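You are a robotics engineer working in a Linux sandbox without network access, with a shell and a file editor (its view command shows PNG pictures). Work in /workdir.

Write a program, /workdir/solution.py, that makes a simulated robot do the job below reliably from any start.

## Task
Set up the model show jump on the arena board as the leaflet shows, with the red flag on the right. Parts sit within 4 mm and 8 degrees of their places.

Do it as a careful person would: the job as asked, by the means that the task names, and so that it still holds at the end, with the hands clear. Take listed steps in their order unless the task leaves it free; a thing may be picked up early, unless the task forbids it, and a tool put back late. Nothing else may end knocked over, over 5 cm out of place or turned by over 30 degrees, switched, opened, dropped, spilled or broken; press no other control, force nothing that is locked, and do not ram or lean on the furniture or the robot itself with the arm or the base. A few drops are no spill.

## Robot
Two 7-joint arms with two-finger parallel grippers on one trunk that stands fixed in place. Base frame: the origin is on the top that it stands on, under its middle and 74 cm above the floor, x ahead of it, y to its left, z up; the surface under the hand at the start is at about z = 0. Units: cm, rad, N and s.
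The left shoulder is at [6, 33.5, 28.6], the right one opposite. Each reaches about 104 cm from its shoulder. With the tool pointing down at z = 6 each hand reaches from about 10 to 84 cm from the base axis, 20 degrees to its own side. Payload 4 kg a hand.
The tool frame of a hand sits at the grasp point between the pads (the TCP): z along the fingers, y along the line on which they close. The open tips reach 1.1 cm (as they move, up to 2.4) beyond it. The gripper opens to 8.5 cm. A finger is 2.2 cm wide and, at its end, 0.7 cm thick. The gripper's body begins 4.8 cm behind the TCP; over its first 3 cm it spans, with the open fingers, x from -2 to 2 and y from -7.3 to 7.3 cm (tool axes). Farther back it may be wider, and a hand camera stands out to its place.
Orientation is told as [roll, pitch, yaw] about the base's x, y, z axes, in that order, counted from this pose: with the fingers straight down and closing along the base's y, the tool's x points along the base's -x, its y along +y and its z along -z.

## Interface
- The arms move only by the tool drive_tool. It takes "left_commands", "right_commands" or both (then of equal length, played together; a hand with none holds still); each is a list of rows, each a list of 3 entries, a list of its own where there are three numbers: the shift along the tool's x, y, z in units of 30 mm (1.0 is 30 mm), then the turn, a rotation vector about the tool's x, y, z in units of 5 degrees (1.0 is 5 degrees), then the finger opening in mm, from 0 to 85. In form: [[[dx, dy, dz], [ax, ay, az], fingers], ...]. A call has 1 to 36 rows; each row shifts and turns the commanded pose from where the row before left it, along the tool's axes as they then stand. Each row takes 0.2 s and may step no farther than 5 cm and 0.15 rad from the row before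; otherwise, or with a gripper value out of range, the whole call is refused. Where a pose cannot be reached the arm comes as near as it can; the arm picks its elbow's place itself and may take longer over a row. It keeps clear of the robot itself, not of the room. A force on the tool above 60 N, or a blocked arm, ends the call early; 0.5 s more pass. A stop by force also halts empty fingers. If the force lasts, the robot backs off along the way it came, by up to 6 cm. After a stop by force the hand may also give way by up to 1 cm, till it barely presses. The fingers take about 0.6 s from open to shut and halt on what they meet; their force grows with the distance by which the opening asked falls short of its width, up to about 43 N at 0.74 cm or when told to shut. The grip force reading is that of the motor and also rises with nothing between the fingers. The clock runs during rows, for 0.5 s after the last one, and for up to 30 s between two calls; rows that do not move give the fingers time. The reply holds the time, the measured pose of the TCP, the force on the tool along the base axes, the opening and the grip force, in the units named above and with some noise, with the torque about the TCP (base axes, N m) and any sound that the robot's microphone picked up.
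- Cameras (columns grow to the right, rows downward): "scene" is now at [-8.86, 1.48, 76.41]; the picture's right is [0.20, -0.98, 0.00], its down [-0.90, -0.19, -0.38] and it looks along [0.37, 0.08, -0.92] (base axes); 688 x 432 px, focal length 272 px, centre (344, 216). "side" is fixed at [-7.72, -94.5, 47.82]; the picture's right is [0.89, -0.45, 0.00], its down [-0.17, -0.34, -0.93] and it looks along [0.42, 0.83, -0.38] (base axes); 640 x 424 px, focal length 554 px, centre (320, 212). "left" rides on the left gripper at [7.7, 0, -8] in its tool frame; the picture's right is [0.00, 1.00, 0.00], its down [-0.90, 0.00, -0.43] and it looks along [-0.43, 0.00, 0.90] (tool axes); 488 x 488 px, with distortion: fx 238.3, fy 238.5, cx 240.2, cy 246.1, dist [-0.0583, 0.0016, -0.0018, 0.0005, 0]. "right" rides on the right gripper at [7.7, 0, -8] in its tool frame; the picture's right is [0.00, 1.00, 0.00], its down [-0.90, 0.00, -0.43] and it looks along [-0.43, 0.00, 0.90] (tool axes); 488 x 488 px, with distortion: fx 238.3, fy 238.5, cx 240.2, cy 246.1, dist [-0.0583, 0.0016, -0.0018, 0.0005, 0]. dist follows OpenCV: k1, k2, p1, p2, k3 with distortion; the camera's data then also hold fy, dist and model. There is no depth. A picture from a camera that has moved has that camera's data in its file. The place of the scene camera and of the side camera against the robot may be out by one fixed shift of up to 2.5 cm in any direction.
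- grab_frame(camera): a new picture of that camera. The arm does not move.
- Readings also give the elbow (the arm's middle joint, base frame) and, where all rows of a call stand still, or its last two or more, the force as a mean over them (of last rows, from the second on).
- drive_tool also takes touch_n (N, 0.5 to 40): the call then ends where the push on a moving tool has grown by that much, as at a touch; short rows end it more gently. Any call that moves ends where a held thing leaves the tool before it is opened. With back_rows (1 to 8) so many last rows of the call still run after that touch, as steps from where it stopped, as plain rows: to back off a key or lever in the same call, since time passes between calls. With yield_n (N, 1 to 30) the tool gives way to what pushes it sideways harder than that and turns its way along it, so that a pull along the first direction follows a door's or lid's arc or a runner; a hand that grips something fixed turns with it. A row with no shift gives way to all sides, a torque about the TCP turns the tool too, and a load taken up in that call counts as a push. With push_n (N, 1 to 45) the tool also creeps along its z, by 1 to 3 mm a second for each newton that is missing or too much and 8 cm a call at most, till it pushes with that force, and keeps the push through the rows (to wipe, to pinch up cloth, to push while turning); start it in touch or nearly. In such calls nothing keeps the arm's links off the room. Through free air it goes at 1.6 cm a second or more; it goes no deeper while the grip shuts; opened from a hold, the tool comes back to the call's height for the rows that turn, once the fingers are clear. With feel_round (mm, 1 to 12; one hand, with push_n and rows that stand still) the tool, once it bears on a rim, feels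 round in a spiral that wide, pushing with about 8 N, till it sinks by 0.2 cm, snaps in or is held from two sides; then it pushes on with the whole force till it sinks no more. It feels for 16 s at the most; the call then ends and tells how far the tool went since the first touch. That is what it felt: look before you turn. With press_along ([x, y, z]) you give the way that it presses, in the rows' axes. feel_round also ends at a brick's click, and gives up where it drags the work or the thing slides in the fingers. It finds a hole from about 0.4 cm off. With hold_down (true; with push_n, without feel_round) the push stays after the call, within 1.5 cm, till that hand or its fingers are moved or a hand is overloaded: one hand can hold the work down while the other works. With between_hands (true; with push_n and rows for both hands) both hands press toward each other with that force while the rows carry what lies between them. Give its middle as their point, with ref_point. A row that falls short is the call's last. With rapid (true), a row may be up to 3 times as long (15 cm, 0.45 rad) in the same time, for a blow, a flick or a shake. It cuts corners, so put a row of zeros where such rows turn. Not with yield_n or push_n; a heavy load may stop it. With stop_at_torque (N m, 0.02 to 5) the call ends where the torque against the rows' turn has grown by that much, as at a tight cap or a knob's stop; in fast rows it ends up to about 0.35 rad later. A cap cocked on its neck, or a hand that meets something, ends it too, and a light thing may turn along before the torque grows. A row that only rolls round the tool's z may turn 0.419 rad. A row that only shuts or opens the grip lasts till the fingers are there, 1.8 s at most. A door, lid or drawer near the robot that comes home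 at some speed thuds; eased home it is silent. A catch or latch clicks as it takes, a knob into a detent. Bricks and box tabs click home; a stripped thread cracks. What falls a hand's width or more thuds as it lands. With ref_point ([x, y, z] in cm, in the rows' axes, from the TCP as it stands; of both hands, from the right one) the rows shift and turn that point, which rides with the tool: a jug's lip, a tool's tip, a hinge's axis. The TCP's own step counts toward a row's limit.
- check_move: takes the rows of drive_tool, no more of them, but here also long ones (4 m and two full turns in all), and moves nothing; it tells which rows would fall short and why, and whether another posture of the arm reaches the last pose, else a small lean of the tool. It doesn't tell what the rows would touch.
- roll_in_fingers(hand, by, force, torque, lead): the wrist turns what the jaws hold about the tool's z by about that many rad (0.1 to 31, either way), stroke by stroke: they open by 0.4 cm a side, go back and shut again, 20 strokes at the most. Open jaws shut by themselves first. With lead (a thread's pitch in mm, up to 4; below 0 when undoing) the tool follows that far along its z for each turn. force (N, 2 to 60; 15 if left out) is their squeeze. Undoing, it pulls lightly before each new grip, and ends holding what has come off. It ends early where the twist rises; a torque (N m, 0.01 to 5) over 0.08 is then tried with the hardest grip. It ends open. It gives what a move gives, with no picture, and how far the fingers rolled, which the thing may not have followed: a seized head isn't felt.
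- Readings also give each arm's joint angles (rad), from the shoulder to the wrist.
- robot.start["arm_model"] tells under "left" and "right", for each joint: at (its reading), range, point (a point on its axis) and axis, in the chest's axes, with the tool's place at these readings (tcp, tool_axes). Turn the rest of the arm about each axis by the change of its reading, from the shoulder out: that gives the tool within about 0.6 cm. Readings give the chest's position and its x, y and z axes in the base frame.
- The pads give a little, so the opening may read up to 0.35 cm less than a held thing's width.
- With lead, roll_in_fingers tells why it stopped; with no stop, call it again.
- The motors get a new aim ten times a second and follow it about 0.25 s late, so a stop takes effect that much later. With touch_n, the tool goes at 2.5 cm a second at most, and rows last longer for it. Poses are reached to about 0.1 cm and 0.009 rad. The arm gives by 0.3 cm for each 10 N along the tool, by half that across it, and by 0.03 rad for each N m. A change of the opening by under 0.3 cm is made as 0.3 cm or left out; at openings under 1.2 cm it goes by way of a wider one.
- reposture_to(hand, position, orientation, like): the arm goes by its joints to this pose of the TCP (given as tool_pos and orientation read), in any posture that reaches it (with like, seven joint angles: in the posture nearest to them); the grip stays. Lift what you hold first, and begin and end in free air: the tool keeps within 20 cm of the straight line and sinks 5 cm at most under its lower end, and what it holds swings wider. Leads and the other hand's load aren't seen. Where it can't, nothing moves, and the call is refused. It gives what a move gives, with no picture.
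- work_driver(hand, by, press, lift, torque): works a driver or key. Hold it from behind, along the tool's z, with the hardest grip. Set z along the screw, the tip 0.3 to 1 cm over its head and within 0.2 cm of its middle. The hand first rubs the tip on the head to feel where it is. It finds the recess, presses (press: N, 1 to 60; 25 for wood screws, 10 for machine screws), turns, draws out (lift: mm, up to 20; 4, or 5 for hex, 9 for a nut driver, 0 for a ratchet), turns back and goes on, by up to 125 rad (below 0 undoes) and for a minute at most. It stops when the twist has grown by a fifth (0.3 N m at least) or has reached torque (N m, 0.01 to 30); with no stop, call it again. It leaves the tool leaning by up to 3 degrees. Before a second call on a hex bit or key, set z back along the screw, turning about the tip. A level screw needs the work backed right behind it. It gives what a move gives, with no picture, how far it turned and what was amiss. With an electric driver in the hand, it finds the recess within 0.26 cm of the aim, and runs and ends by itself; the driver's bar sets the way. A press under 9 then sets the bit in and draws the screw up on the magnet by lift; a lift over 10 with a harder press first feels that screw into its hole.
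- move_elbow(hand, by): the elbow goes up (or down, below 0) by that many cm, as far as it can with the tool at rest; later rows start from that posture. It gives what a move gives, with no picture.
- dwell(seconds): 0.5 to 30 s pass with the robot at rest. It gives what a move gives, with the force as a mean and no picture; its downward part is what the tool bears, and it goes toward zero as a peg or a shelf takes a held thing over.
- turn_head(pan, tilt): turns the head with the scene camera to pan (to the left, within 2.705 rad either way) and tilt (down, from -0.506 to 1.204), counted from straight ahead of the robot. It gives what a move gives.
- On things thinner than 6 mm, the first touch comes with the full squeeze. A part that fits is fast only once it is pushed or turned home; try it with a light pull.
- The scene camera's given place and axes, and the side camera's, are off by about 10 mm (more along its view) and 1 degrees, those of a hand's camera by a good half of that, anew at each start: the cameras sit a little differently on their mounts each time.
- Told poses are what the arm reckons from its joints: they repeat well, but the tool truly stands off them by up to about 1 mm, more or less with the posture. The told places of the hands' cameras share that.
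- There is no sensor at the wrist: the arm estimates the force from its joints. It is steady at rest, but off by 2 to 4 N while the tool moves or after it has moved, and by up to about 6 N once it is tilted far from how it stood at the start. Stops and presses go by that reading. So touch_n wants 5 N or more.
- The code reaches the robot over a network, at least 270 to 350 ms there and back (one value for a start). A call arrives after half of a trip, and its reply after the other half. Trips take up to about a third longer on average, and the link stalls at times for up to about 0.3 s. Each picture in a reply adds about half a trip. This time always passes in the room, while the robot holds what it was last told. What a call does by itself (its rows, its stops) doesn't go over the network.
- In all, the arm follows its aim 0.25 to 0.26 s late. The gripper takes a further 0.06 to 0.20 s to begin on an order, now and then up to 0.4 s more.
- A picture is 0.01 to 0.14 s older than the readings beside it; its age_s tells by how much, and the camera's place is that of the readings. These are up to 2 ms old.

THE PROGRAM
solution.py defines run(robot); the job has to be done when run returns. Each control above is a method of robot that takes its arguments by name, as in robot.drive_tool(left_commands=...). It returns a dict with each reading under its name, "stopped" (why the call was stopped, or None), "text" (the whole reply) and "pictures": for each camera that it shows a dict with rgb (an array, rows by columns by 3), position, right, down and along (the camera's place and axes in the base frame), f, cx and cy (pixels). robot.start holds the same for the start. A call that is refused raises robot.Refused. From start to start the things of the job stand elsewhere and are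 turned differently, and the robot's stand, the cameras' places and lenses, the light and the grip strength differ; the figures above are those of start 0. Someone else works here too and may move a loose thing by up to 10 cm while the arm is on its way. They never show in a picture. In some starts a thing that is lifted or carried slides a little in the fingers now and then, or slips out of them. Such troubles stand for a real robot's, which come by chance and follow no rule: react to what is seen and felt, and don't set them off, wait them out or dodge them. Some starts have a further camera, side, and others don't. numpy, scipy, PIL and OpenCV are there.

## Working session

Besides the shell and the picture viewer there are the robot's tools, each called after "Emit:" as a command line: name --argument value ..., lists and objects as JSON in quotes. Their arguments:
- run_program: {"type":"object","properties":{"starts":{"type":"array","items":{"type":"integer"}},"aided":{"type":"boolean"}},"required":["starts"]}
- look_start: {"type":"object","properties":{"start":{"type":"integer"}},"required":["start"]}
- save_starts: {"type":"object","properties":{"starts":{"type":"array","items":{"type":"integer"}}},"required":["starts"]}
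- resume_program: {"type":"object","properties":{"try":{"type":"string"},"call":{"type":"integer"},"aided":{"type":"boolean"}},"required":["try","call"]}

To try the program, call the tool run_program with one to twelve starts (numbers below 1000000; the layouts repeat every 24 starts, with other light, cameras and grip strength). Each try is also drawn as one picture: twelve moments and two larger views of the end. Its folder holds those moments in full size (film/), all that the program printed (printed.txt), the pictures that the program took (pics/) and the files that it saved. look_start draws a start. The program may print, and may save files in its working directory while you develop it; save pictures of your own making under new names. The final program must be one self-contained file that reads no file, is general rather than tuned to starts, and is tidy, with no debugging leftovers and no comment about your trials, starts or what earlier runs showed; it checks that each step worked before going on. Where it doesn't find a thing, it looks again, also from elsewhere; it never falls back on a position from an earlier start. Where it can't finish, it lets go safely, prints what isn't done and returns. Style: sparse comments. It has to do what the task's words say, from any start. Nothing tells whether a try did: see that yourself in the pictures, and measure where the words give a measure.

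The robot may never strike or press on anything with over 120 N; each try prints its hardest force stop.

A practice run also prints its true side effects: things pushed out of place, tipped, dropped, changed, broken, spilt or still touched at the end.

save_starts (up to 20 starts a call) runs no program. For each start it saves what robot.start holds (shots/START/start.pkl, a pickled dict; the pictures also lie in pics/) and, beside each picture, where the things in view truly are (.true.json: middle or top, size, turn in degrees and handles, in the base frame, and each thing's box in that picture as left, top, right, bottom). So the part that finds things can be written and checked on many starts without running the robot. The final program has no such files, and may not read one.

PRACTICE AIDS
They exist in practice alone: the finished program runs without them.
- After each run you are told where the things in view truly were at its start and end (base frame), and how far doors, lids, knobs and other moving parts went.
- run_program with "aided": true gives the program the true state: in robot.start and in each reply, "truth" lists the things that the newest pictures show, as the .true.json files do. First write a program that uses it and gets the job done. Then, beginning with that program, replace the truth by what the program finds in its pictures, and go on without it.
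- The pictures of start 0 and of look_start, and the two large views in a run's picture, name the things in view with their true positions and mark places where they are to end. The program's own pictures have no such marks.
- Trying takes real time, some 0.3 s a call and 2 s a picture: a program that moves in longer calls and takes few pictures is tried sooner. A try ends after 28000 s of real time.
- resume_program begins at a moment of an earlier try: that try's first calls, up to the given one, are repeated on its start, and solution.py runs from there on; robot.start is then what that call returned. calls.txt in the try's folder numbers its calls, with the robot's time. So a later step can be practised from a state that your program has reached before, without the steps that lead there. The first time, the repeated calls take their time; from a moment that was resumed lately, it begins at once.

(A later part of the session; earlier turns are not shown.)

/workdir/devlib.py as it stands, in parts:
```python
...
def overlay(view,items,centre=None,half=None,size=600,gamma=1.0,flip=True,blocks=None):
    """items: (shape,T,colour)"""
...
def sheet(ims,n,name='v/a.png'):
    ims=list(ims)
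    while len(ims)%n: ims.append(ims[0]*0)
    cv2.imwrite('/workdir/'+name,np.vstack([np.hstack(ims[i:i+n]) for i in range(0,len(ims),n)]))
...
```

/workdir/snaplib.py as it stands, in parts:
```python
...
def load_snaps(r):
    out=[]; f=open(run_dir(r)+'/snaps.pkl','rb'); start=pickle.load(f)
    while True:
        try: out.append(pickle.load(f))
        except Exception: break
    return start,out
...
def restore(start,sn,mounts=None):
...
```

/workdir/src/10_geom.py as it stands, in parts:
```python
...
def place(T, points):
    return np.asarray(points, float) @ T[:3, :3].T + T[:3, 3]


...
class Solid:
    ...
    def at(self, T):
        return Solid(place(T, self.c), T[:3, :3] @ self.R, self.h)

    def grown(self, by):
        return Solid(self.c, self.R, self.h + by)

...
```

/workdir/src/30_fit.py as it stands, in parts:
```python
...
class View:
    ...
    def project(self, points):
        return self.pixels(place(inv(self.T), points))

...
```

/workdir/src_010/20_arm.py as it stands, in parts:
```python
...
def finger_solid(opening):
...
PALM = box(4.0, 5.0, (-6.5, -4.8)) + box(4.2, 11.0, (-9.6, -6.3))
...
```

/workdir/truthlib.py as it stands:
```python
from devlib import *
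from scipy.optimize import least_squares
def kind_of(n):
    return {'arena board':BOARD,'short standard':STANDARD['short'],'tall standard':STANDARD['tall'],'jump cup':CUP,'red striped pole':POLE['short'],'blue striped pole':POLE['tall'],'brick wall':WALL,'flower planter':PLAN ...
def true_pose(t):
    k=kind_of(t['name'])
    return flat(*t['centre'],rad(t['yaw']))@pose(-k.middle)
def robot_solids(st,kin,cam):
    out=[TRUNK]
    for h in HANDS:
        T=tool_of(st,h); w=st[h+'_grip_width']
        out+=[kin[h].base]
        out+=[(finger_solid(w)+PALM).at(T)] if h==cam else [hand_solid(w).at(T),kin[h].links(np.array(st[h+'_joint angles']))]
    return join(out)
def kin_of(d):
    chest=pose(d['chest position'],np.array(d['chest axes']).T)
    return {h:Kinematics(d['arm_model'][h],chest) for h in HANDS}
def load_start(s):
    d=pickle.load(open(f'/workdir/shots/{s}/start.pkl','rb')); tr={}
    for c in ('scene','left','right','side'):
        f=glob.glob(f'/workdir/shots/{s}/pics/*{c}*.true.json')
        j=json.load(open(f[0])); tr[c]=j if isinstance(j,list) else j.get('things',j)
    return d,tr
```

```bash
cd /workdir && cat src/40_kinds.py src/dev_hook.py snaplib.py
```

```text
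# ---------------------------------------------------------------- the things of the job

BOARD_TOP, SOCKET_FLOOR, RECESS_FLOOR, RACK_FLOOR, CRADLE_FLOOR = 1.8, 0.6, 1.3, 0.5, 1.2
SOCKET_X, SOCKET_Y, PLANTER_X, PLANTER_Y = 13.5, {'short': 0.0, 'tall': 6.2}, 5.0, -5.5
SHOULDER, POST_TOP = {'short': 7.5, 'tall': 10.5}, {'short': 12.2, 'tall': 16.2}
POLE_ON_CUP, FLAG_DEPTH = 0.9, 1.4
COLOURS = ('red', 'green', 'blue', 'white', 'black', 'board', 'bench', 'wood', 'other')
QUARTERS = [flat(0, 0, 0, k * np.pi / 2) for k in range(4)]
UPRIGHT, OVERTURNED = [np.eye(3)], [spin(X * np.pi)]
ON_FACE, ON_END = ([spin(axis * s * np.pi / 2) for s in (1, -1)] for axis in (X, Y))


def grip(at, across, width, depth, cost=0.0):
    """Pads on both sides of a point; the tips pass it by depth."""
    return SimpleNamespace(at=np.array(at, float), across=across, width=width, depth=depth, cost=cost)


class Kind:
    """A sort of thing. Marks are coloured patches to spot it by; alike are the turns that leave it the same."""

    def __init__(self, name, shape, coats, step, marks=(), rests=UPRIGHT, grips=(), alike=QUARTERS[:1],
                 levels=(), bulk=None):
        self.name, self.shape, self.coats, self.marks = name, shape, coats, marks
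        self.rests, self.grips, self.alike, self.levels = rests, grips, alike, list(levels)
        self.solid = shape.solid if bulk is None else bulk
        self.corners = self.solid.corners().reshape(-1, 3)
        self.middle = (self.corners.min(0) + self.corners.max(0)) / 2
        self.foot = self.corners[self.corners[:, 2] < self.corners[:, 2].min() + 0.01]
        self.radius = np.linalg.norm(self.corners - self.middle, axis=1).max()
        self.paint(coats[0][1], step)

    def paint(self, body, step):
        """Points on the first coat's surface with their outward areas and colours; later coats cover earlier."""
        points, areas = [], []
        for c, R, h in zip(body.c, body.R, body.h):
            counts = np.ceil(2 * h / step).astype(int)
            for axis, side in itertools.product(range(3), (1, -1)):
                spans = [[side] if k == axis else (2 * np.arange(n) + 1) / n - 1 for k, n in enumerate(counts)]
                face = np.array(list(itertools.product(*spans))) * h @ R.T + c
                points.append(face)
                areas.append(np.tile(side * R[:, axis] * 4 * h.prod() / h[axis] / len(face), (len(face), 1)))
        points, areas = np.vstack(points), np.vstack(areas)
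        bare = ~body.holds(points + 0.02 * unit(areas))
        if len(self.rests) == 1 and not self.grips:
            bare &= unit(areas)[:, 2] > 0.3
        self.points, self.areas = points[bare].astype('f'), areas[bare].astype('f')
        self.colours = self.colour_of(self.points)

    def colour_of(self, points):
        colours = np.full(len(points), COLOURS.index(self.coats[0][0]))
        for colour, solid in self.coats[1:]:
            colours[solid.grown(0.01).holds(points)] = COLOURS.index(colour)
        return colours

    def resting(self, R, level):
        """Its pose when turned by R and lying on a level, with its middle over the origin."""
        return pose(np.append(-(R @ self.middle)[:2], level - (self.corners @ R[2]).min()), R)


def make_board():
    sockets = [(s * SOCKET_X, y, 0) for s in (1, -1) for y in SOCKET_Y.values()]
    lines = [outline(33, 18, BOARD_TOP), outline(18.16, 2.36, BOARD_TOP)]
    lines += [outline(2.09, 2.09, BOARD_TOP) + at for at in sockets]
    lines += [outline(6.16, 2.36, BOARD_TOP) + (s * PLANTER_X, PLANTER_Y, 0) for s in (1, -1)]
    solid = box(33, 18, (0, BOARD_TOP))
    return Kind('board', Shape(solid, 0.45, box(1, 1, (0.5, 1)), np.vstack(lines)),
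                [('bench', box(39, 24, (0, BOARD_TOP))), ('board', solid)], 3.0)


def make_leaflet():
    upright = pose(R=spin(X * rad(60)))
    sheet = box(42.3, (0, 30.3), (-0.3, 0)).at(upright)
    shape = Shape(sheet, 1.0, box(1, 1, 0.1).at(pose(sheet.c[0], sheet.R[0])), place(upright, outline(42.3, (0, 30.3), 0)))
    return Kind('leaflet', shape, [('white', sheet)], 10.0, bulk=sheet + box(42.3, (0, 17), (0, 0.5)))


def make_wall():
    solid = box(18, 2.2, (0, 5))
    grips = [grip((x, 0, 3.4), Y, 2.2, 0.9, 0.12 * abs(x)) for x in (0, 3, -3, 6, -6)]
    grips += [grip((x, 0, 2.5), Z, 5.0, 0.8, 1 + 0.1 * abs(x)) for x in (0, 4, -4, 7, -7)]
    shape = Shape(solid, 0.4, lines=outline(18, 2.2, 4.8))
    return Kind('wall', shape, [('red', solid), ('white', box(19, 3, (4.7, 6)))], 0.75,
                [('white', (0, 0, 5)), ('red', (0, 0, 2.5))], UPRIGHT + ON_FACE[:1] + ON_END[:1] + OVERTURNED,
                grips, QUARTERS[::2])


def make_planter():
    solid = box(6.04, 2.22, (0, 2.1))
    return Kind('planter', Shape(solid, 0.25), [('green', solid), ('other', box(5.2, 1.4, (1.9, 3)))], 0.6,
                [('green', (0, 0, 1.3))], UPRIGHT + ON_FACE[:1] + ON_END[:1] + OVERTURNED,
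                [grip((0, 0, 1.3), X, 6.0, 0.5), grip((0, 0, 1.3), Y, 2.2, 0.5, 0.3)], QUARTERS[::2],
                bulk=solid + box(5.6, 1.8, (2, 3.1)))


def make_standard(size, colour):
    shoulder, top = SHOULDER[size], POST_TOP[size]
    solid = box(2, 2, (0, shoulder - 0.03)) + box(1.4, 1.4, (shoulder - 0.5, top - 0.2))
    panel = np.array([(1, -0.55, 2.35), (1, 0.55, 2.35), (1, 0.55, shoulder - 1.03), (1, -0.55, shoulder - 1.03)])
    lines = np.vstack([place(T, np.stack([panel, np.roll(panel, -1, 0)], 1)) for T in QUARTERS])
    panels = join([box(2.1, 1.1, (2.35, shoulder - 1)).at(T) for T in QUARTERS[:2]])
    shown = box(2, 2, (1.2, shoulder)) + box(1.4, 1.4, (shoulder - 0.5, top - 0.1))
    grips = [grip((0, 0, top - 1.9), axis, 1.4, 1.1) for axis in (X, Y)]
    grips += [grip((0, 0, shoulder - 1.6), axis, 2.0, 0.7, 1.0) for axis in (X, Y)]
    return Kind(size + ' standard', Shape(solid, 0.25, lines=lines), [('white', shown), (colour, panels)], 0.66,
                [(colour, (0, 0, shoulder / 2 + 0.7))], UPRIGHT + ON_FACE[:1], grips, QUARTERS, [RACK_FLOOR],
                bulk=solid + box(1.2, 1.2, (top - 1, top)))


def make_cup():
    sleeve = [box((0.775, 1.09), 2.18, (0, 1.6)).at(T) for T in QUARTERS]
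    cradle = [box((1, 3.2), (s * 0.7, s * 0.93), (0, 1.35)) for s in (1, -1)] + [box((1, 3.2), 1.86, (0, 0.3))]
    bulk = box(2.18, 2.18, (0, 1.6)) + box((1, 3.2), 1.86, (0, 1.35))
    return Kind('cup', Shape(join(sleeve + cradle), 0.2), [('black', bulk)], 0.45, [('black', (1.0, 0, 0.8))],
                UPRIGHT + ON_FACE + ON_END + OVERTURNED,
                [grip((1.055, 0, 0.8), X, 4.29, 0.55), grip((0, 0, 0.8), Y, 2.18, 0.55, 0.2)], bulk=bulk)


def make_pole(colour):
    core = box(24.5, 0.84, 0.84)
    rings = [[(x, 0.6 * np.cos(a), 0.6 * np.sin(a)), (x, 0.6 * np.cos(a + 0.4), 0.6 * np.sin(a + 0.4))]
             for x in np.arange(8) * 3.5 - 12.25 for a in np.arange(0, 6.2, 0.4)]
    stripes = join([box(3.5, 2, 2).at(flat(x, 0)) for x in (-7, 0, 7)])
    round_ = drum(0.56, 24.5).at(pose(R=ON_END[0]))
    shape = Shape(round_, 0.4, box(1, 0.1, 0.1), rings, [((-12.25, 0, 0), (12.25, 0, 0), 0.6)])
    grips = [grip((x, 0, 0), Y, 1.2, 0.75, 0.3 * abs(x)) for x in (0, 2.5, -2.5, 5, -5)]
    return Kind(colour + ' pole', shape, [(colour, core), ('white', stripes)], 0.7,
                [(colour, (3.5, 0, 0)), (colour, (10.5, 0, 0))], UPRIGHT, grips, QUARTERS[::2], [CRADLE_FLOOR],
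                bulk=box(24.5, 1.2, 1.2))


def make_flag(colour):
    cap = box(2.08, 2.08, (0, 1.69))
    hems = np.array([[(0.2, 0, 5.98), (3.0, 0, 4.88)], [(0.2, 0, 3.85), (3.0, 0, 4.88)]])
    cloth = [box((0, x), 0.18, (3.78 + 0.37 * x, 6.06 - 0.39 * x)) for x in (0.6, 1.2, 1.8, 2.4)]
    cloth += [beam(*(hem - inward * Z), 0.26, 0.19) for hem, inward in zip(hems, (0.14, -0.14))]
    solid = join([cap, box(0.28, 0.28, (1, 6))] + cloth)
    shape = Shape(solid, 0.2, cap, np.vstack([hems + 0.1 * Y, hems - 0.1 * Y]), [((0, 0, 1.7), (0, 0, 3.8), 0.19)])
    bulk = join([cap, box(0.4, 0.4, (1, 6)), box((0, 1.5), 0.2, (3.7, 6)), box((1.5, 3), 0.2, (4.3, 5.5))])
    return Kind(colour + ' flag', shape, [(colour, solid)], 0.55, [(colour, (0.2, 0, 1.8))], UPRIGHT + ON_FACE + ON_END[1:],
                [grip((0, 0, 0.9), Y, 2.09, 0.6), grip((0, 0, 0.9), X, 2.09, 0.6, 0.5)], bulk=bulk)


BOARD, LEAFLET = make_board(), make_leaflet()
WALL, PLANTER, CUP = make_wall(), make_planter(), make_cup()
STANDARD = {'short': make_standard('short', 'red'), 'tall': make_standard('tall', 'blue')}
POLE = {'short': make_pole('red'), 'tall': make_pole('blue')}
FLAG = {1: make_flag('red'), -1: make_flag('white')}
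KIT = {WALL: 1, PLANTER: 2, STANDARD['short']: 2, STANDARD['tall']: 2, CUP: 4,
       POLE['short']: 1, POLE['tall']: 1, FLAG[1]: 1, FLAG[-1]: 1}


# ---- development only: records every picture with the program's state, and logs the calls
import pickle, sys, time, traceback
np.set_printoptions(precision=3, suppress=True, linewidth=200)
LOG, SNAP = open('log.txt', 'w'), open('snaps.pkl', 'wb')
STATE = SimpleNamespace(job=None, clock=0.0, calls=0, pics=0, reply=None)
def note(*a):
    print('%d/%.0fs' % (STATE.calls, STATE.clock), *a, file=LOG, flush=True)
def brief(T):
    return '%s y%.1f t%.1f' % (T[:3, 3].round(2), np.degrees(heading(T)), np.degrees(np.arccos(min(1, abs(T[2, 2])))))
def snapshot(job):
    w = job.world
    return dict(board=w.board, house=w.house, leaflet=w.leaflet, stands=[(s.c, s.R, s.h) for s in w.stands], unseen=w.unseen,
                loose=[(t.kind.name, t.T, t.error, t.doubt) for t in w.loose], leads=[t.lead for t in w.loose], filled=[s.name for s in w.slots if s.filled],
                fallen=[k.name for k in w.fallen], scene_mount=job.scene_mount, margin=job.margin, busy=job.busy and job.busy.name,
                arms={a.name: dict(tool=a.tool, aim=a.aim, q=a.q, width=a.width, opening=a.opening, mount=a.mount, hold=a.hold,
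                                   load=a.load and a.load.kind.name) for a in job.arms})
class Recorder:
    def __init__(s, robot):
        s.robot, s.start, s.Refused = robot, robot.start, robot.Refused
    def __getattr__(s, name):
        def call(**kw):
            try:
                r = getattr(s.robot, name)(**kw)
            except s.Refused as e:
                note(name, 'REFUSED', e); raise
            STATE.calls += 1; STATE.clock = r.get('clock', STATE.clock)
            where = [f.name for f in traceback.extract_stack()[-9:-1] if f.name not in ('call', 'drive', 'look', 'wrapped', 'run', 'build', 'plain_run')]
            if name == 'grab_frame':
                pic = dict(r['pictures'][kw['camera']]); pic['rgb'] = cv2.imencode('.png', pic['rgb'])[1]
                pickle.dump(dict(snapshot(STATE.job), where=where, cam=kw['camera'], pic=pic, truth=r.get('truth'), call=STATE.calls), SNAP); SNAP.flush()
                note('PIC', STATE.pics, kw['camera'], '>'.join(where[-3:])); STATE.pics += 1
            elif name != 'turn_head':
                h = kw.get('hand') or ('left' if 'left_commands' in kw else 'right')
                T = pose(r[h + '_tool_pos'], Rotation.from_euler('xyz', r[h + '_orientation']).as_matrix() @ DOWN)
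                a = STATE.job.arms[h == 'right']
                extra = r['text'] if 'feel_round' in kw or (r['stopped'] and 'as much as was asked' not in r['stopped']) or 'short' in r['text'] or 'sound' in r['text'] else ''
                note('   ', name[:5], h[0], '>'.join(where[-2:]), len(kw.get(h + '_commands', [])), brief(T), 'err', (T - a.aim)[:3, 3].round(2), '%.2f' % np.degrees(angle(T, a.aim)),
                     'w', r[h + '_grip_width'], 'F', r[h + '_contact_force'], 'q', np.round(r[h + '_joint angles'], 1), 'TOUCH' if r['stopped'] else '', ' | '.join(l for l in extra.split('\n') if not l.startswith(('left_', 'right_', 'chest', 'head', 'clock')))[:700])
            return r
        return call
def logged(owner, name, tell):
    f = owner[name] if isinstance(owner, dict) else getattr(owner, name)
    def wrapped(*a, **k):
        t = time.process_time(); r = f(*a, **k)
        note(name, tell(r, *a), '(%.1fs)' % (time.process_time() - t)); return r
    owner.__setitem__(name, wrapped) if isinstance(owner, dict) else setattr(owner, name, wrapped)
logged(Job, 'choose', lambda p, *a: (p.thing.kind.name, brief(p.thing.T), p.arm.name, 'w', p.grasp.width, brief(p.grasp.tool), getattr(p.goal, 'name', 'STAGE'), 'cost %.1f' % p.cost))
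logged(World, 'observe', lambda r, w, v: ('lack', [k.name for k in w.lacking()], [(t.kind.name, brief(t.T), float(round(t.error, 2)), 'DOUBT' if t.doubt else float(round(t.lead, 2))) for t in w.loose if t.view is v or t.doubt]))
logged(World, 'see_board', lambda T, *a: None if T is None else brief(T))
logged(World, 'see_slot', lambda r, w, v, b, s: (s.name, r))
logged(Job, 'standing_off', lambda r, *a: 'above %.2f beside %.2f' % r)
logged(Job, 'sight_slot', lambda T, *a: brief(T))
logged(globals(), 'see_load', lambda r, v, arm: ('score %.2f' % r[1], 'moved', (r[0] - arm.hold)[:3, 3].round(2), np.degrees(rotvec(r[0][:3, :3] @ arm.hold[:3, :3].T)).round(1)))
logged(globals(), 'fit_mount', lambda r, *a: (r[0][:3, 3], np.degrees(rotvec(r[0][:3, :3])), brief(r[1])))
logged(globals(), 'find_board', lambda T, *a: None if T is None else brief(T))
plain_init, plain_run, plain_print = Job.__init__, run, print
def init(self, robot):
    STATE.job = self; plain_init(self, robot)
Job.__init__ = init
def print(*a, **k):
    if not k: plain_print('%d/%.0fs' % (STATE.calls, STATE.clock), *a, file=LOG, flush=True)
    plain_print(*a, **k)
def run(robot):
    t = time.time()
    pickle.dump({k: v for k, v in robot.start.items() if k != 'pictures'}, SNAP)
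    plain_run(Recorder(robot))
    print('sim %.0f s, real %.0f s, %d pictures' % (STATE.clock, time.time() - t, STATE.pics))
from truthlib import *
KINDS={k.name:k for k in KIT}
def run_dir(r): return sorted(glob.glob('/workdir/runs/%03d_*'%r))[0] if isinstance(r,int) else r
def load_snaps(r):
    out=[]; f=open(run_dir(r)+'/snaps.pkl','rb'); start=pickle.load(f)
    while True:
        try: out.append(pickle.load(f))
        except Exception: break
    return start,out
class Stub:
    class Refused(Exception): pass
    def __init__(s,start,sn): s.start=start; s.sn=sn
    def grab_frame(s,camera):
        pic=dict(s.sn['pic']); pic['rgb']=cv2.imdecode(pic['rgb'],-1); return {'pictures':{camera:pic}}
def restore(start,sn,mounts=None):
    job=Job(Stub(start,sn)); w=job.world
    w.board,w.house,w.leaflet,w.unseen=sn['board'],sn['house'],sn['leaflet'],sn['unseen']; w.stands=[Solid(*s) for s in sn['stands']]
    w.loose=[Thing(KINDS[k],T,e) for k,T,e,d in sn['loose']]
    for t,l in zip(w.loose,sn['loose']): t.doubt=l[3]
    for s in w.slots: s.filled=s.name in sn['filled']
    w.fallen={KINDS[k] for k in sn['fallen']}; job.scene_mount=(mounts or sn)['scene_mount']; job.margin=sn['margin']
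    for a in job.arms:
        d=sn['arms'][a.name]
        for k in ('tool','aim','q','width','opening','mount','hold'): setattr(a,k,d[k])
        if mounts: a.mount=mounts['arms'][a.name]['mount']
        a.load=d['load'] and Thing(KINDS[d['load']],np.eye(4),0)
        if w.house is not None: job.choose_rest(a)
        if sn['busy']==a.name: job.busy=a
    arm=None if sn['cam']=='scene' else job.arms[sn['cam']=='right']
    return job,arm,job.look(arm)
def truth_of(sn):
    return [(kind_of(t['name']),true_pose(t),t) for t in sn['truth'] or [] if kind_of(t['name']) and 'centre' in t]
def maps_im(v):
    pal=np.array([(0,0,255),(0,200,0),(255,0,0),(255,255,255),(0,0,0),(90,160,190),(60,120,170)],float)
    c=v.colours[...,:7]; im=(c@pal)/np.maximum(c.sum(2,keepdims=True),1)
    im[~v.clear]=im[~v.clear]*0.5+np.array([100,0,100])*0.5
    return im.astype(np.uint8)
def rgb_im(v): return v.rgb[...,::-1].astype(np.uint8).copy()
def fitsize(im,w,h):
    k=min(w/im.shape[1],h/im.shape[0]); r=cv2.resize(im,None,fx=k,fy=k,interpolation=cv2.INTER_AREA if k<1 else cv2.INTER_CUBIC)[:h,:w]
    o=np.zeros((h,w,3),np.uint8); o[:r.shape[0],:r.shape[1]]=r; return o
def draw(im,v,items,col=(255,255,0)):
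    for k,T in items:
        for u in shown_edges(v,k.shape,inv(v.T)@T,None)[1]: im[int(round(u[1])),int(round(u[0]))]=col
    return im
```

```bash
cd /workdir && cat devlib.py truthlib.py | head -120; grep -v "drive\|repos\|PIC" runs/011_start16/log.txt | cut -c1-260 | head -120
```

```text
import pickle,time,glob,json,sys
for _f in sorted(glob.glob('/workdir/src/[0-9]*.py')): exec(compile(open(_f).read(),_f,'exec'))
np.set_printoptions(precision=3,suppress=True,linewidth=160)
def tool_of(st,h): return pose(st[h+'_tool_pos'],Rotation.from_euler('xyz',st[h+'_orientation']).as_matrix()@DOWN)
def overlay(view,items,centre=None,half=None,size=600,gamma=1.0,flip=True,blocks=None):
    """items: (shape,T,colour)"""
    pts=[shown_edges(view,s,inv(view.T)@T,None if blocks is None else blocks.at(inv(view.T)))[1] for s,T,c in items]
    allp=np.vstack(pts) if pts else np.zeros((0,2))
    if centre is None: centre=(allp.min(0)+allp.max(0))/2 if len(allp) else view.size/2
    if half is None: half=np.ptp(allp,axis=0).max()/2+12 if len(allp) else 200
    k=size/(2*half); s=-1 if flip else 1
    A=np.array([[s*k,0,size/2-s*k*centre[0]],[0,s*k,size/2-s*k*centre[1]]])
    im=cv2.warpAffine((255*(view.rgb[...,::-1]/255)**gamma).astype(np.uint8),A,(size,size),flags=cv2.INTER_CUBIC)
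    for p,(sh,T,c) in zip(pts,items):
        for u in p@A[:,:2].T+A[:,2]: cv2.circle(im,(int(u[0]*16),int(u[1]*16)),16,c,-1,cv2.LINE_AA,4)
    return im
def sheet(ims,n,name='v/a.png'):
    ims=list(ims)
    while len(ims)%n: ims.append(ims[0]*0)
    cv2.imwrite('/workdir/'+name,np.vstack([np.hstack(ims[i:i+n]) for i in range(0,len(ims),n)]))
def rectify(view,T,a,b,k,ticks=1.0,gamma=1.0):
    """plane z=0 of T; a,b spans of x,y; y up"""
    xs=np.arange(a[0],a[1],1/k); ys=np.arange(b[1],b[0],-1/k)
    A,B=np.meshgrid(xs,ys)
    uv=view.project(place(T,np.stack([A,B,0*A],-1))).astype(np.float32)
    im=cv2.remap((255*(view.rgb[...,::-1]/255)**gamma).astype(np.uint8),uv[...,0],uv[...,1],cv2.INTER_CUBIC)
    for x in np.arange(np.ceil(a[0]/ticks),a[1]/ticks)*ticks:
        c=int(round((x-a[0])*k)); 
        if c<im.shape[1]: im[::4,c]=(255,0,255); cv2.putText(im,'%g'%x,(c,10),0,.35,(255,0,0))
    for y in np.arange(np.ceil(b[0]/ticks),b[1]/ticks)*ticks:
        c=int(round((b[1]-y)*k)); 
        if c<im.shape[0]: im[c,::4]=(255,0,255); cv2.putText(im,'%g'%y,(0,c),0,.35,(255,0,0))
    return im
def plan_view(items,size=500,k=3.0,c=(25,0)):
    """items: (solid,colour); top view"""
    im=np.full((size,size,3),255,np.uint8); P=lambda p:(int(size/2-k*(p[1]-c[1])),int(size/2-k*(p[0]-c[0])))
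    for sol,col in items:
        for cs in sol.corners(): cv2.polylines(im,[cv2.convexHull(np.array([P(p) for p in cs]))],True,col,1)
    im[0]=0; im[:,0]=0
    return im
def job_view(job,extra=(),**kw):
    return plan_view([(job.world.things(),(0,120,0)),(job.world.fixtures(0),(128,128,128))]+[(a.body(),(255,0,0)) for a in job.arms]+[(s,(0,0,255)) for s in extra],**kw)
from devlib import *
from scipy.optimize import least_squares
def kind_of(n):
    return {'arena board':BOARD,'short standard':STANDARD['short'],'tall standard':STANDARD['tall'],'jump cup':CUP,'red striped pole':POLE['short'],'blue striped pole':POLE['tall'],'brick wall':WALL,'flower planter':PLANTER,'white flag':FLAG[-1],'red flag':FLAG[1]}.get(n)
def true_pose(t):
    k=kind_of(t['name'])
    return flat(*t['centre'],rad(t['yaw']))@pose(-k.middle)
def robot_solids(st,kin,cam):
    out=[TRUNK]
    for h in HANDS:
        T=tool_of(st,h); w=st[h+'_grip_width']
        out+=[kin[h].base]
        out+=[(finger_solid(w)+PALM).at(T)] if h==cam else [hand_solid(w).at(T),kin[h].links(np.array(st[h+'_joint angles']))]
    return join(out)
def kin_of(d):
    chest=pose(d['chest position'],np.array(d['chest axes']).T)
    return {h:Kinematics(d['arm_model'][h],chest) for h in HANDS}
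def load_start(s):
    d=pickle.load(open(f'/workdir/shots/{s}/start.pkl','rb')); tr={}
    for c in ('scene','left','right','side'):
        f=glob.glob(f'/workdir/shots/{s}/pics/*{c}*.true.json')
        j=json.load(open(f[0])); tr[c]=j if isinstance(j,list) else j.get('things',j)
    return d,tr
1/0s find_board [33.79  2.3   1.67] y-90.8 t0.9 (0.5s)
5/14s find_board [30.77  1.23 -0.32] y-90.4 t0.7 (0.5s)
7/19s find_board [31.76  1.67 -0.37] y-90.5 t0.4 (0.6s)
9/23s find_board [31.46  2.59 -0.47] y-90.4 t0.5 (0.5s)
11/27s find_board [30.49  2.66 -0.29] y-90.5 t0.4 (0.6s)
11/27s fit_mount (array([ 0.227,  0.491, -0.169]), array([-0.052,  0.747, -0.096]), '[30.98  1.98  0.  ] y-90.0 t0.0') (0.3s)
17/45s find_board [30.5   1.48  0.53] y-90.1 t0.3 (0.6s)
25/66s find_board [30.53  2.24  0.49] y-90.1 t0.4 (0.6s)
27/74s find_board [31.22  1.53  0.54] y-90.1 t0.1 (0.5s)
29/78s find_board [31.21  2.22  0.5 ] y-90.2 t0.3 (0.6s)
29/78s fit_mount (array([-0.363,  0.008,  0.618]), array([-0.146,  0.01 ,  0.085]), '[30.86  1.87  0.  ] y-90.2 t0.0') (0.3s)
36/94s find_board [33.79  2.3   1.67] y-90.8 t1.0 (0.7s)
36/94s fit_mount (array([0.453, 1.712, 0.059]), array([-1.09 , -0.03 , -0.611]), '[30.86  1.87  0.  ] y-90.2 t0.0') (0.1s)
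36/94s observe ('lack', ['wall', 'short standard', 'tall standard', 'cup', 'red flag'], [('planter', '[ 16.87 -13.1   -0.04] y-160.3 t0.0', 0.22, 1.0), ('cup', '[ 19.59 -18.94  -0.03] y-60.7 t0.0', 0.25, 0.76), ('blue pole', '[29.68 38.94  1.79] y89.1 t0.0', 0
36/94s observe ('lack', ['wall', 'short standard', 'tall standard', 'cup', 'red flag'], [('planter', '[ 16.78 -12.98  -0.06] y-160.5 t0.0', 0.21, 1.0), ('cup', '[ 19.53 -18.93  -0.05] y-60.4 t0.0', 0.2, 1.0), ('planter', '[ 48.44 -18.99  -0.06] y-99.7 t0.0', 0
36/94s observe ('lack', ['wall', 'short standard', 'tall standard', 'cup', 'red flag'], [('blue pole', '[29.63 39.07  1.75] y89.1 t0.0', 0.44, 0.82), ('short standard', '[46.91 24.06  0.51] y2.9 t0.1', 0.19, 1.0), ('red pole', '[24.63 39.17  1.76] y-90.9 t0.0'
36/94s observe ('lack', ['wall', 'short standard', 'tall standard', 'cup'], [('white flag', '[ 43.07 -11.14  -0.02] y-79.9 t0.0', 0.25, 0.9), ('cup', '[44.07 -5.   -0.06] y-55.9 t0.0', 0.23, 1.0), ('red flag', '[ 57.51 -30.43  -0.  ] y44.3 t0.0', 0.45, 0.46), 
36/94s observe ('lack', ['wall', 'short standard', 'tall standard', 'cup'], [('planter', '[ 16.59 -13.04  -0.02] y-160.4 t0.0', 0.19, 1.0), ('cup', '[ 19.33 -19.02  -0.04] y-60.7 t0.0', 0.18, 1.0), ('red pole', '[24.7  39.02  1.72] y-91.3 t0.0', 0.93, 1.0), ('
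36/94s observe ('lack', ['wall', 'short standard', 'tall standard', 'cup'], [('planter', '[ 16.75 -13.21  -0.05] y-160.2 t0.0', 0.23, 1.0), ('blue pole', '[29.71 38.89  1.72] y89.0 t0.0', 0.4, 1.0), ('red pole', '[24.73 38.99  1.71] y-91.2 t0.0', 0.41, 1.0)]) 
36/94s observe ('lack', ['wall', 'short standard', 'tall standard', 'cup'], [('planter', '[ 48.22 -19.23  -0.06] y-99.4 t0.0', 0.19, 1.0), ('white flag', '[ 42.91 -11.32  -0.03] y-80.8 t0.0', 0.15, 1.0), ('cup', '[43.94 -5.15 -0.08] y-55.1 t0.0', 0.15, 1.0), (
36/94s observe ('lack', ['wall', 'short standard', 'tall standard', 'cup'], [('short standard', '[46.97 23.88  0.48] y2.5 t0.1', 0.21, 1.0), ('tall standard', '[46.78 29.71  0.49] y16.5 t0.1', 0.21, 1.0)]) (1.1s)
36/94s observe ('lack', [], [('tall standard', '[46.42 40.77  0.52] y92.7 t0.0', 1.34, 1.0), ('wall', '[ 23.85 -47.09   0.01] y117.2 t0.0', 1.27, 1.0), ('short standard', '[46.76 35.37  0.5 ] y-76.4 t0.0', 1.32, 1.0), ('cup', '[ 41.26 -38.29   0.  ] y101.1 t0.
36/94s choose ('wall', '[ 23.85 -47.09   0.01] y117.2 t0.0', 'right', 'w', 2.2, '[ 24.   -47.37   4.87] y-62.8 t12.0', 'the wall', 'cost 1.2') (0.1s)
38/114s observe ('lack', [], [('cup', '[ 31.26 -32.48   0.03] y-86.2 t0.0', 0.24, 1.0), ('wall', '[ 23.98 -46.94  -0.06] y116.8 t0.0', 0.12, 1.0), ('cup', '[ 41.41 -38.13  -0.04] y102.2 t0.0', 0.24, 1.0)]) (0.6s)
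38/114s choose ('wall', '[ 23.98 -46.94  -0.06] y116.8 t0.0', 'right', 'w', 2.2, '[ 24.12 -47.22   4.79] y-63.2 t12.0', 'the wall', 'cost 0.4') (0.1s)
44/134s see_load ('score 0.82', 'moved', array([ 0.69,  0.15, -0.14]), array([ 0. ,  0.9, -0.1])) (0.2s)
44/134s see_board [30.81  1.95  0.01] y-90.2 t0.2 (0.0s)
44/134s sight_slot [30.96  2.25  6.19] y-90.3 t12.8 (0.3s)
47/137s see_load ('score 0.84', 'moved', array([ 0.05,  0.04, -0.01]), array([0., 0., 0.])) (0.0s)
47/137s see_board [30.81  1.93  0.03] y-90.2 t0.2 (0.0s)
47/137s sight_slot [31.    2.28  6.21] y-90.3 t12.8 (0.1s)
53/145s see_load ('score 0.77', 'moved', array([-0.01, -0.03,  0.01]), array([-0. , -0.1, -0.1])) (0.0s)
53/145s see_board [30.8   1.93  0.02] y-90.2 t0.1 (0.0s)
53/145s sight_slot [30.96  2.28  6.21] y-90.3 t12.7 (0.1s)
53/145s standing_off above 0.10 beside 0.01 (0.1s)
57/151s see_board [30.8   1.89 -0.01] y-90.2 t0.1 (0.1s)
57/151s see_slot ('the wall', True) (0.0s)
57/151s choose ('planter', '[ 48.22 -19.23  -0.06] y-99.4 t0.0', 'right', 'w', 6.0, '[ 48.22 -19.23   2.62] y-9.4 t0.0', 'the right planter', 'cost 0.4') (0.1s)
59/156s observe ('lack', [], [('planter', '[ 48.2  -19.09   0.03] y-100.0 t0.0', 0.1, 1.0), ('cup', '[43.89 -5.01 -0.06] y-55.4 t0.0', 0.18, 1.0), ('red flag', '[ 57.35 -30.68   0.04] y45.2 t0.0', 0.11, 1.0), ('cup', '[ 41.22 -38.57  -0.04] y102.6 t0.0', 0.23,
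59/156s choose ('planter', '[ 48.2  -19.09   0.03] y-100.0 t0.0', 'right', 'w', 6.0, '[ 48.2  -19.09   2.71] y-10.0 t0.0', 'the right planter', 'cost -0.4') (0.1s)
65/173s see_load ('score 0.63', 'moved', array([ 0.05, -0.  , -0.09]), array([-0. ,  1.1, -0. ])) (0.2s)
65/173s see_board [30.98  1.83  0.04] y-90.2 t0.1 (0.0s)
65/173s sight_slot [25.48 -3.15  3.82] y-0.2 t0.9 (0.2s)
68/176s see_load ('score 0.61', 'moved', array([-0.04,  0.03, -0.02]), array([ 0. , -0.2, -0. ])) (0.2s)
68/176s see_board [30.98  1.84  0.11] y-90.2 t0.2 (0.0s)
68/176s sight_slot [25.51 -3.1   3.87] y-0.2 t0.7 (0.2s)
71/181s see_load ('score 0.56', 'moved', array([ 0.72,  0.03, -0.55]), array([-0. ,  4.7,  0. ])) (0.2s)
71/181s see_board [31.01  1.83  0.06] y-90.3 t0.1 (0.0s)
71/181s sight_slot [24.97 -3.07  3.34] y-0.3 t5.5 (0.2s)
71/181s standing_off above 0.72 beside 0.68 (0.2s)
73/183s see_load ('score 0.68', 'moved', array([-0.61, -0.01,  0.9 ]), array([0. , 2.2, 0. ])) (0.2s)
73/183s see_board [31.01  1.84  0.06] y-90.2 t0.1 (0.0s)
73/183s sight_slot [25.78 -3.08  4.17] y-0.2 t7.7 (0.2s)
76/187s see_load ('score 0.84', 'moved', array([-0.22, -0.02, -0.3 ]), array([-0. , -8.2,  0.1])) (0.2s)
76/187s see_board [30.99  1.83  0.05] y-90.3 t0.2 (0.0s)
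76/187s sight_slot [25.58 -3.11  3.88] y-0.2 t0.5 (0.2s)
79/191s see_load ('score 0.81', 'moved', array([0.05, 0.01, 0.  ]), array([-0. ,  0.1,  0. ])) (0.0s)
79/191s see_board [31.01  1.83  0.07] y-90.3 t0.2 (0.0s)
79/191s sight_slot [25.55 -3.09  3.9 ] y-0.2 t0.4 (0.1s)
79/191s standing_off above 0.32 beside 0.09 (0.1s)
81/209s see_load ('score 0.69', 'moved', array([ 0.29, -0.02,  0.09]), array([-0. ,  9.9,  0.1])) (0.2s)
81/209s see_board [31.18  1.19 -0.05] y-92.0 t0.1 (0.1s)
81/209s sight_slot [25.74 -3.6   3.87] y-1.8 t9.6 (0.2s)
81/209s standing_off above 0.03 beside 0.32 (0.2s)
85/216s see_board [31.22  1.29  0.03] y-92.1 t0.1 (0.1s)
85/216s see_slot ('the right planter', True) (0.0s)
85/216s choose ('planter', '[ 16.75 -13.21  -0.05] y-160.2 t0.0', 'left', 'w', 6.0, '[ 16.75 -13.21   2.63] y-70.2 t0.0', 'the left planter', 'cost 2.8') (0.5s)
88/231s observe ('lack', [], [('planter', '[ 16.81 -12.94  -0.03] y-160.2 t0.1', 0.1, 1.0), ('cup', '[ 19.54 -18.89   0.01] y-60.1 t0.0', 0.09, 1.0)]) (0.3s)
88/231s choose ('planter', '[ 16.81 -12.94  -0.03] y-160.2 t0.1', 'left', 'w', 6.0, '[ 16.69 -12.6    2.96] y-70.2 t12.0', 'the left planter', 'cost 2.4') (0.3s)
90/236s observe ('lack', [], [('planter', '[ 16.83 -12.98  -0.01] y-160.0 t0.1', 0.1, 1.0), ('cup', '[ 19.52 -18.88   0.03] y-60.2 t0.0', 0.11, 1.0)]) (0.3s)
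90/236s choose ('planter', '[ 16.83 -12.98  -0.01] y-160.0 t0.1', 'left', 'w', 6.0, '[ 16.71 -12.64   2.98] y-70.0 t12.0', 'the left planter', 'cost 1.6') (0.2s)
96/252s see_load ('score 0.75', 'moved', array([-0.11,  0.03, -0.05]), array([ 0. , -0.2, -0. ])) (0.0s)
96/252s see_board [31.2   1.24 -0.01] y-92.0 t0.0 (0.0s)
96/252s sight_slot [25.65  6.46  4.2 ] y-2.0 t12.1 (0.1s)
99/255s see_load ('score 0.81', 'moved', array([ 0.03,  0.05, -0.04]), array([-0. ,  0.2, -0. ])) (0.0s)
99/255s see_board [31.23  1.44 -0.02] y-92.0 t0.0 (0.0s)
99/255s sight_slot [25.67  6.72  4.14] y-2.1 t11.9 (0.1s)
104/261s see_load ('score 0.89', 'moved', array([ 0.08, -0.02,  0.  ]), array([-0. ,  0.3,  0. ])) (0.0s)
104/261s see_board [31.21  1.45 -0.  ] y-92.1 t0.0 (0.0s)
104/261s sight_slot [25.59  6.72  4.14] y-2.1 t11.6 (0.1s)
104/261s standing_off above 0.44 beside 0.06 (0.1s)
106/263s see_load ('score 0.63', 'moved', array([ 0.73,  0.01, -0.69]), array([-0. ,  7.5,  0. ])) (0.2s)
106/263s see_board [31.22  1.44 -0.02] y-92.0 t0.0 (0.0s)
106/263s sight_slot [25.29  6.73  3.4 ] y-2.1 t4.1 (0.2s)
109/266s see_load ('score 0.60', 'moved', array([ 0.12, -0.04,  0.46]), array([ 0. , -8.1, -0.1])) (0.2s)
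109/266s see_board [31.22  1.41  0.03] y-92.2 t0.0 (0.0s)
109/266s sight_slot [24.79  6.69  3.76] y-2.3 t12.3 (0.2s)
115/273s see_load ('score 0.59', 'moved', array([-0.04, -0.05,  0.46]), array([0. , 6.1, 0. ])) (0.2s)
115/273s see_board [31.23  1.42  0.  ] y-92.0 t0.1 (0.0s)
115/273s sight_slot [25.04  6.62  4.32] y-2.1 t6.1 (0.2s)
115/273s standing_off above 0.64 beside 0.12 (0.2s)
117/291s see_load ('score 0.51', 'moved', array([-0.47, -0.01,  0.28]), array([ 0. , 10.1, -0. ])) (0.2s)
117/291s see_board [31.21  1.41 -0.  ] y-92.0 t0.0 (0.0s)
117/291s sight_slot [26.06  6.57  4.66] y-2.1 t4.0 (0.2s)
117/291s standing_off above 0.34 beside 0.68 (0.2s)
119/293s see_load ('score 0.59', 'moved', array([-0.43,  0.05,  0.1 ]), array([ 0. , -7.1, -0. ])) (0.2s)
119/293s see_board [31.21  1.42 -0.02] y-92.0 t0.0 (0.0s)
119/293s sight_slot [26.07  6.63  4.76] y-2.1 t3.1 (0.2s)
122/297s see_load ('score 0.68', 'moved', array([-0.13, -0.  , -0.18]), array([-0. ,  8.1,  0. ])) (0.2s)
122/297s find_board None (0.2s)
122/297s see_board None (0.3s)
122/297s Trying again: the board wasn't seen at the slot.
124/303s see_load ('score 0.66', 'moved', array([ 0.05, -0.01,  0.05]), array([ 0. ,  0.1, -0. ])) (0.2s)
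130/315s observe ('lack', [], [('white flag', '[ 43.04 -11.13   0.07] y-79.9 t0.1', 0.11, 1.0), ('cup', '[ 31.43 -32.65   0.05] y-85.9 t0.0', 0.21, 1.0), ('cup', '[ 41.52 -38.23  -0.04] y103.1 t0.0', 0.28, 1.0), ('planter', '[ 33.98 -21.89  -0.02] y-0.0 t0.0',
130/315s choose ('planter', '[ 33.98 -21.89  -0.02] y-0.0 t0.0', 'left', 'w', 6.0, '[ 33.98 -21.89   2.66] y90.0 t0.0', 'the left planter', 'cost 0.1') (0.0s)
144/351s see_load ('score 0.69', 'moved', array([-0.01,  0.02, -0.03]), array([-0. ,  0.1,  0. ])) (0.2s)
144/351s see_board [31.29  1.5   0.02] y-92.0 t0.0 (0.0s)
144/351s sight_slot [25.96  6.67  3.91] y178.0 t0.1 (0.2s)
147/354s see_load ('score 0.58', 'moved', array([0.57, 0.01, 0.03]), array([ 0. , 12.5, -0. ])) (0.2s)
147/354s see_board [31.26  1.49  0.04] y-92.0 t0.0 (0.0s)
147/354s sight_slot [25.92  6.65  4.03] y178.0 t12.5 (0.2s)
152/360s see_load ('score 0.62', 'moved', array([ 0.05, -0.01,  0.01]), array([-0. ,  9.2,  0.1])) (0.2s)
152/360s see_board [31.27  1.52  0.01] y-92.0 t0.0 (0.0s)
152/360s sight_slot [25.55  6.71  3.98] y178.1 t21.6 (0.2s)
152/360s standing_off above 0.59 beside 0.12 (0.2s)
154/362s see_load ('score 0.49', 'moved', array([-0.26,  0.  , -0.13]), array([ 0.,  1., -0.])) (0.2s)
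154/362s see_board [31.27  1.48  0.04] y-92.1 t0.0 (0.0s)
154/362s sight_slot [25.31  6.67  3.78] y178.0 t22.7 (0.2s)
157/366s see_load ('score 0.57', 'moved', array([-0.18,  0.03,  0.46]), array([ 0. ,  7.3, -0. ])) (0.2s)
157/366s see_board [31.22  1.48  0.06] y-92.1 t0.0 (0.0s)
```

```bash
cd /workdir && export OMP_NUM_THREADS=1 && cat > h1.py <<'E'
from snaplib import *
# usage: h1.py rundir first last  -> crops of held part with the hold that was stored afterwards
d=sys.argv[1]; idx=[int(a) for a in sys.argv[2:]]
start,S=load_snaps(d)
ims=[]
for i in idx:
    job,arm,v=restore(start,S[i])
    nxt=S[i+1]['arms'][arm.name]['hold']
    k=arm.load.kind
    blocks=(finger_solid(arm.width)+PALM).grown(0.12).at(arm.tool)
    c=v.project(place(arm.tool@arm.hold,k.middle))
    im=overlay(v,[(k.shape,arm.tool@nxt,(0,255,255))],centre=c,half=70 if k.radius<4 else 130,size=400,blocks=blocks,gamma=0.7)
    cv2.putText(im,'%d call %d'%(i,S[i]['call']),(4,14),0,.5,(255,255,255))
    ims.append(im)
sheet(ims,4)
E
grep "PIC" runs/011_start16/log.txt | sed -n 16,45p | cut -c1-120
```

```text
59/156s PIC 15 right _run_code><module>>approach
65/173s PIC 16 right <module>>fit_in>sight_slot
68/176s PIC 17 right <module>>fit_in>sight_slot
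71/181s PIC 18 right fit_in>standing_off>sight_slot
73/183s PIC 19 right <module>>fit_in>sight_slot
76/187s PIC 20 right <module>>fit_in>sight_slot
79/191s PIC 21 right fit_in>standing_off>sight_slot
81/209s PIC 22 right fit_in>standing_off>sight_slot
85/216s PIC 23 right _run_code><module>>fit_in
88/231s PIC 24 left _run_code><module>>approach
90/236s PIC 25 left _run_code><module>>approach
96/252s PIC 26 left <module>>fit_in>sight_slot
99/255s PIC 27 left <module>>fit_in>sight_slot
104/261s PIC 28 left fit_in>standing_off>sight_slot
106/263s PIC 29 left <module>>fit_in>sight_slot
109/266s PIC 30 left <module>>fit_in>sight_slot
115/273s PIC 31 left fit_in>standing_off>sight_slot
117/291s PIC 32 left fit_in>standing_off>sight_slot
119/293s PIC 33 left <module>>fit_in>sight_slot
122/297s PIC 34 left <module>>fit_in>sight_slot
124/303s PIC 35 left <module>>recover>put_down
130/315s PIC 36 left <module>>recover>put_down
144/351s PIC 37 left <module>>fit_in>sight_slot
147/354s PIC 38 left <module>>fit_in>sight_slot
152/360s PIC 39 left fit_in>standing_off>sight_slot
154/362s PIC 40 left <module>>fit_in>sight_slot
157/366s PIC 41 left <module>>fit_in>sight_slot
162/373s PIC 42 left fit_in>standing_off>sight_slot
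164/392s PIC 43 left fit_in>standing_off>sight_slot
166/394s PIC 44 left <module>>fit_in>sight_slot
```

```bash
cd /workdir && export OMP_NUM_THREADS=1 && python h1.py runs/011_start16 16 17 18 19 20 21 22 26 27 28 29 30
```

```text
(no output)
```

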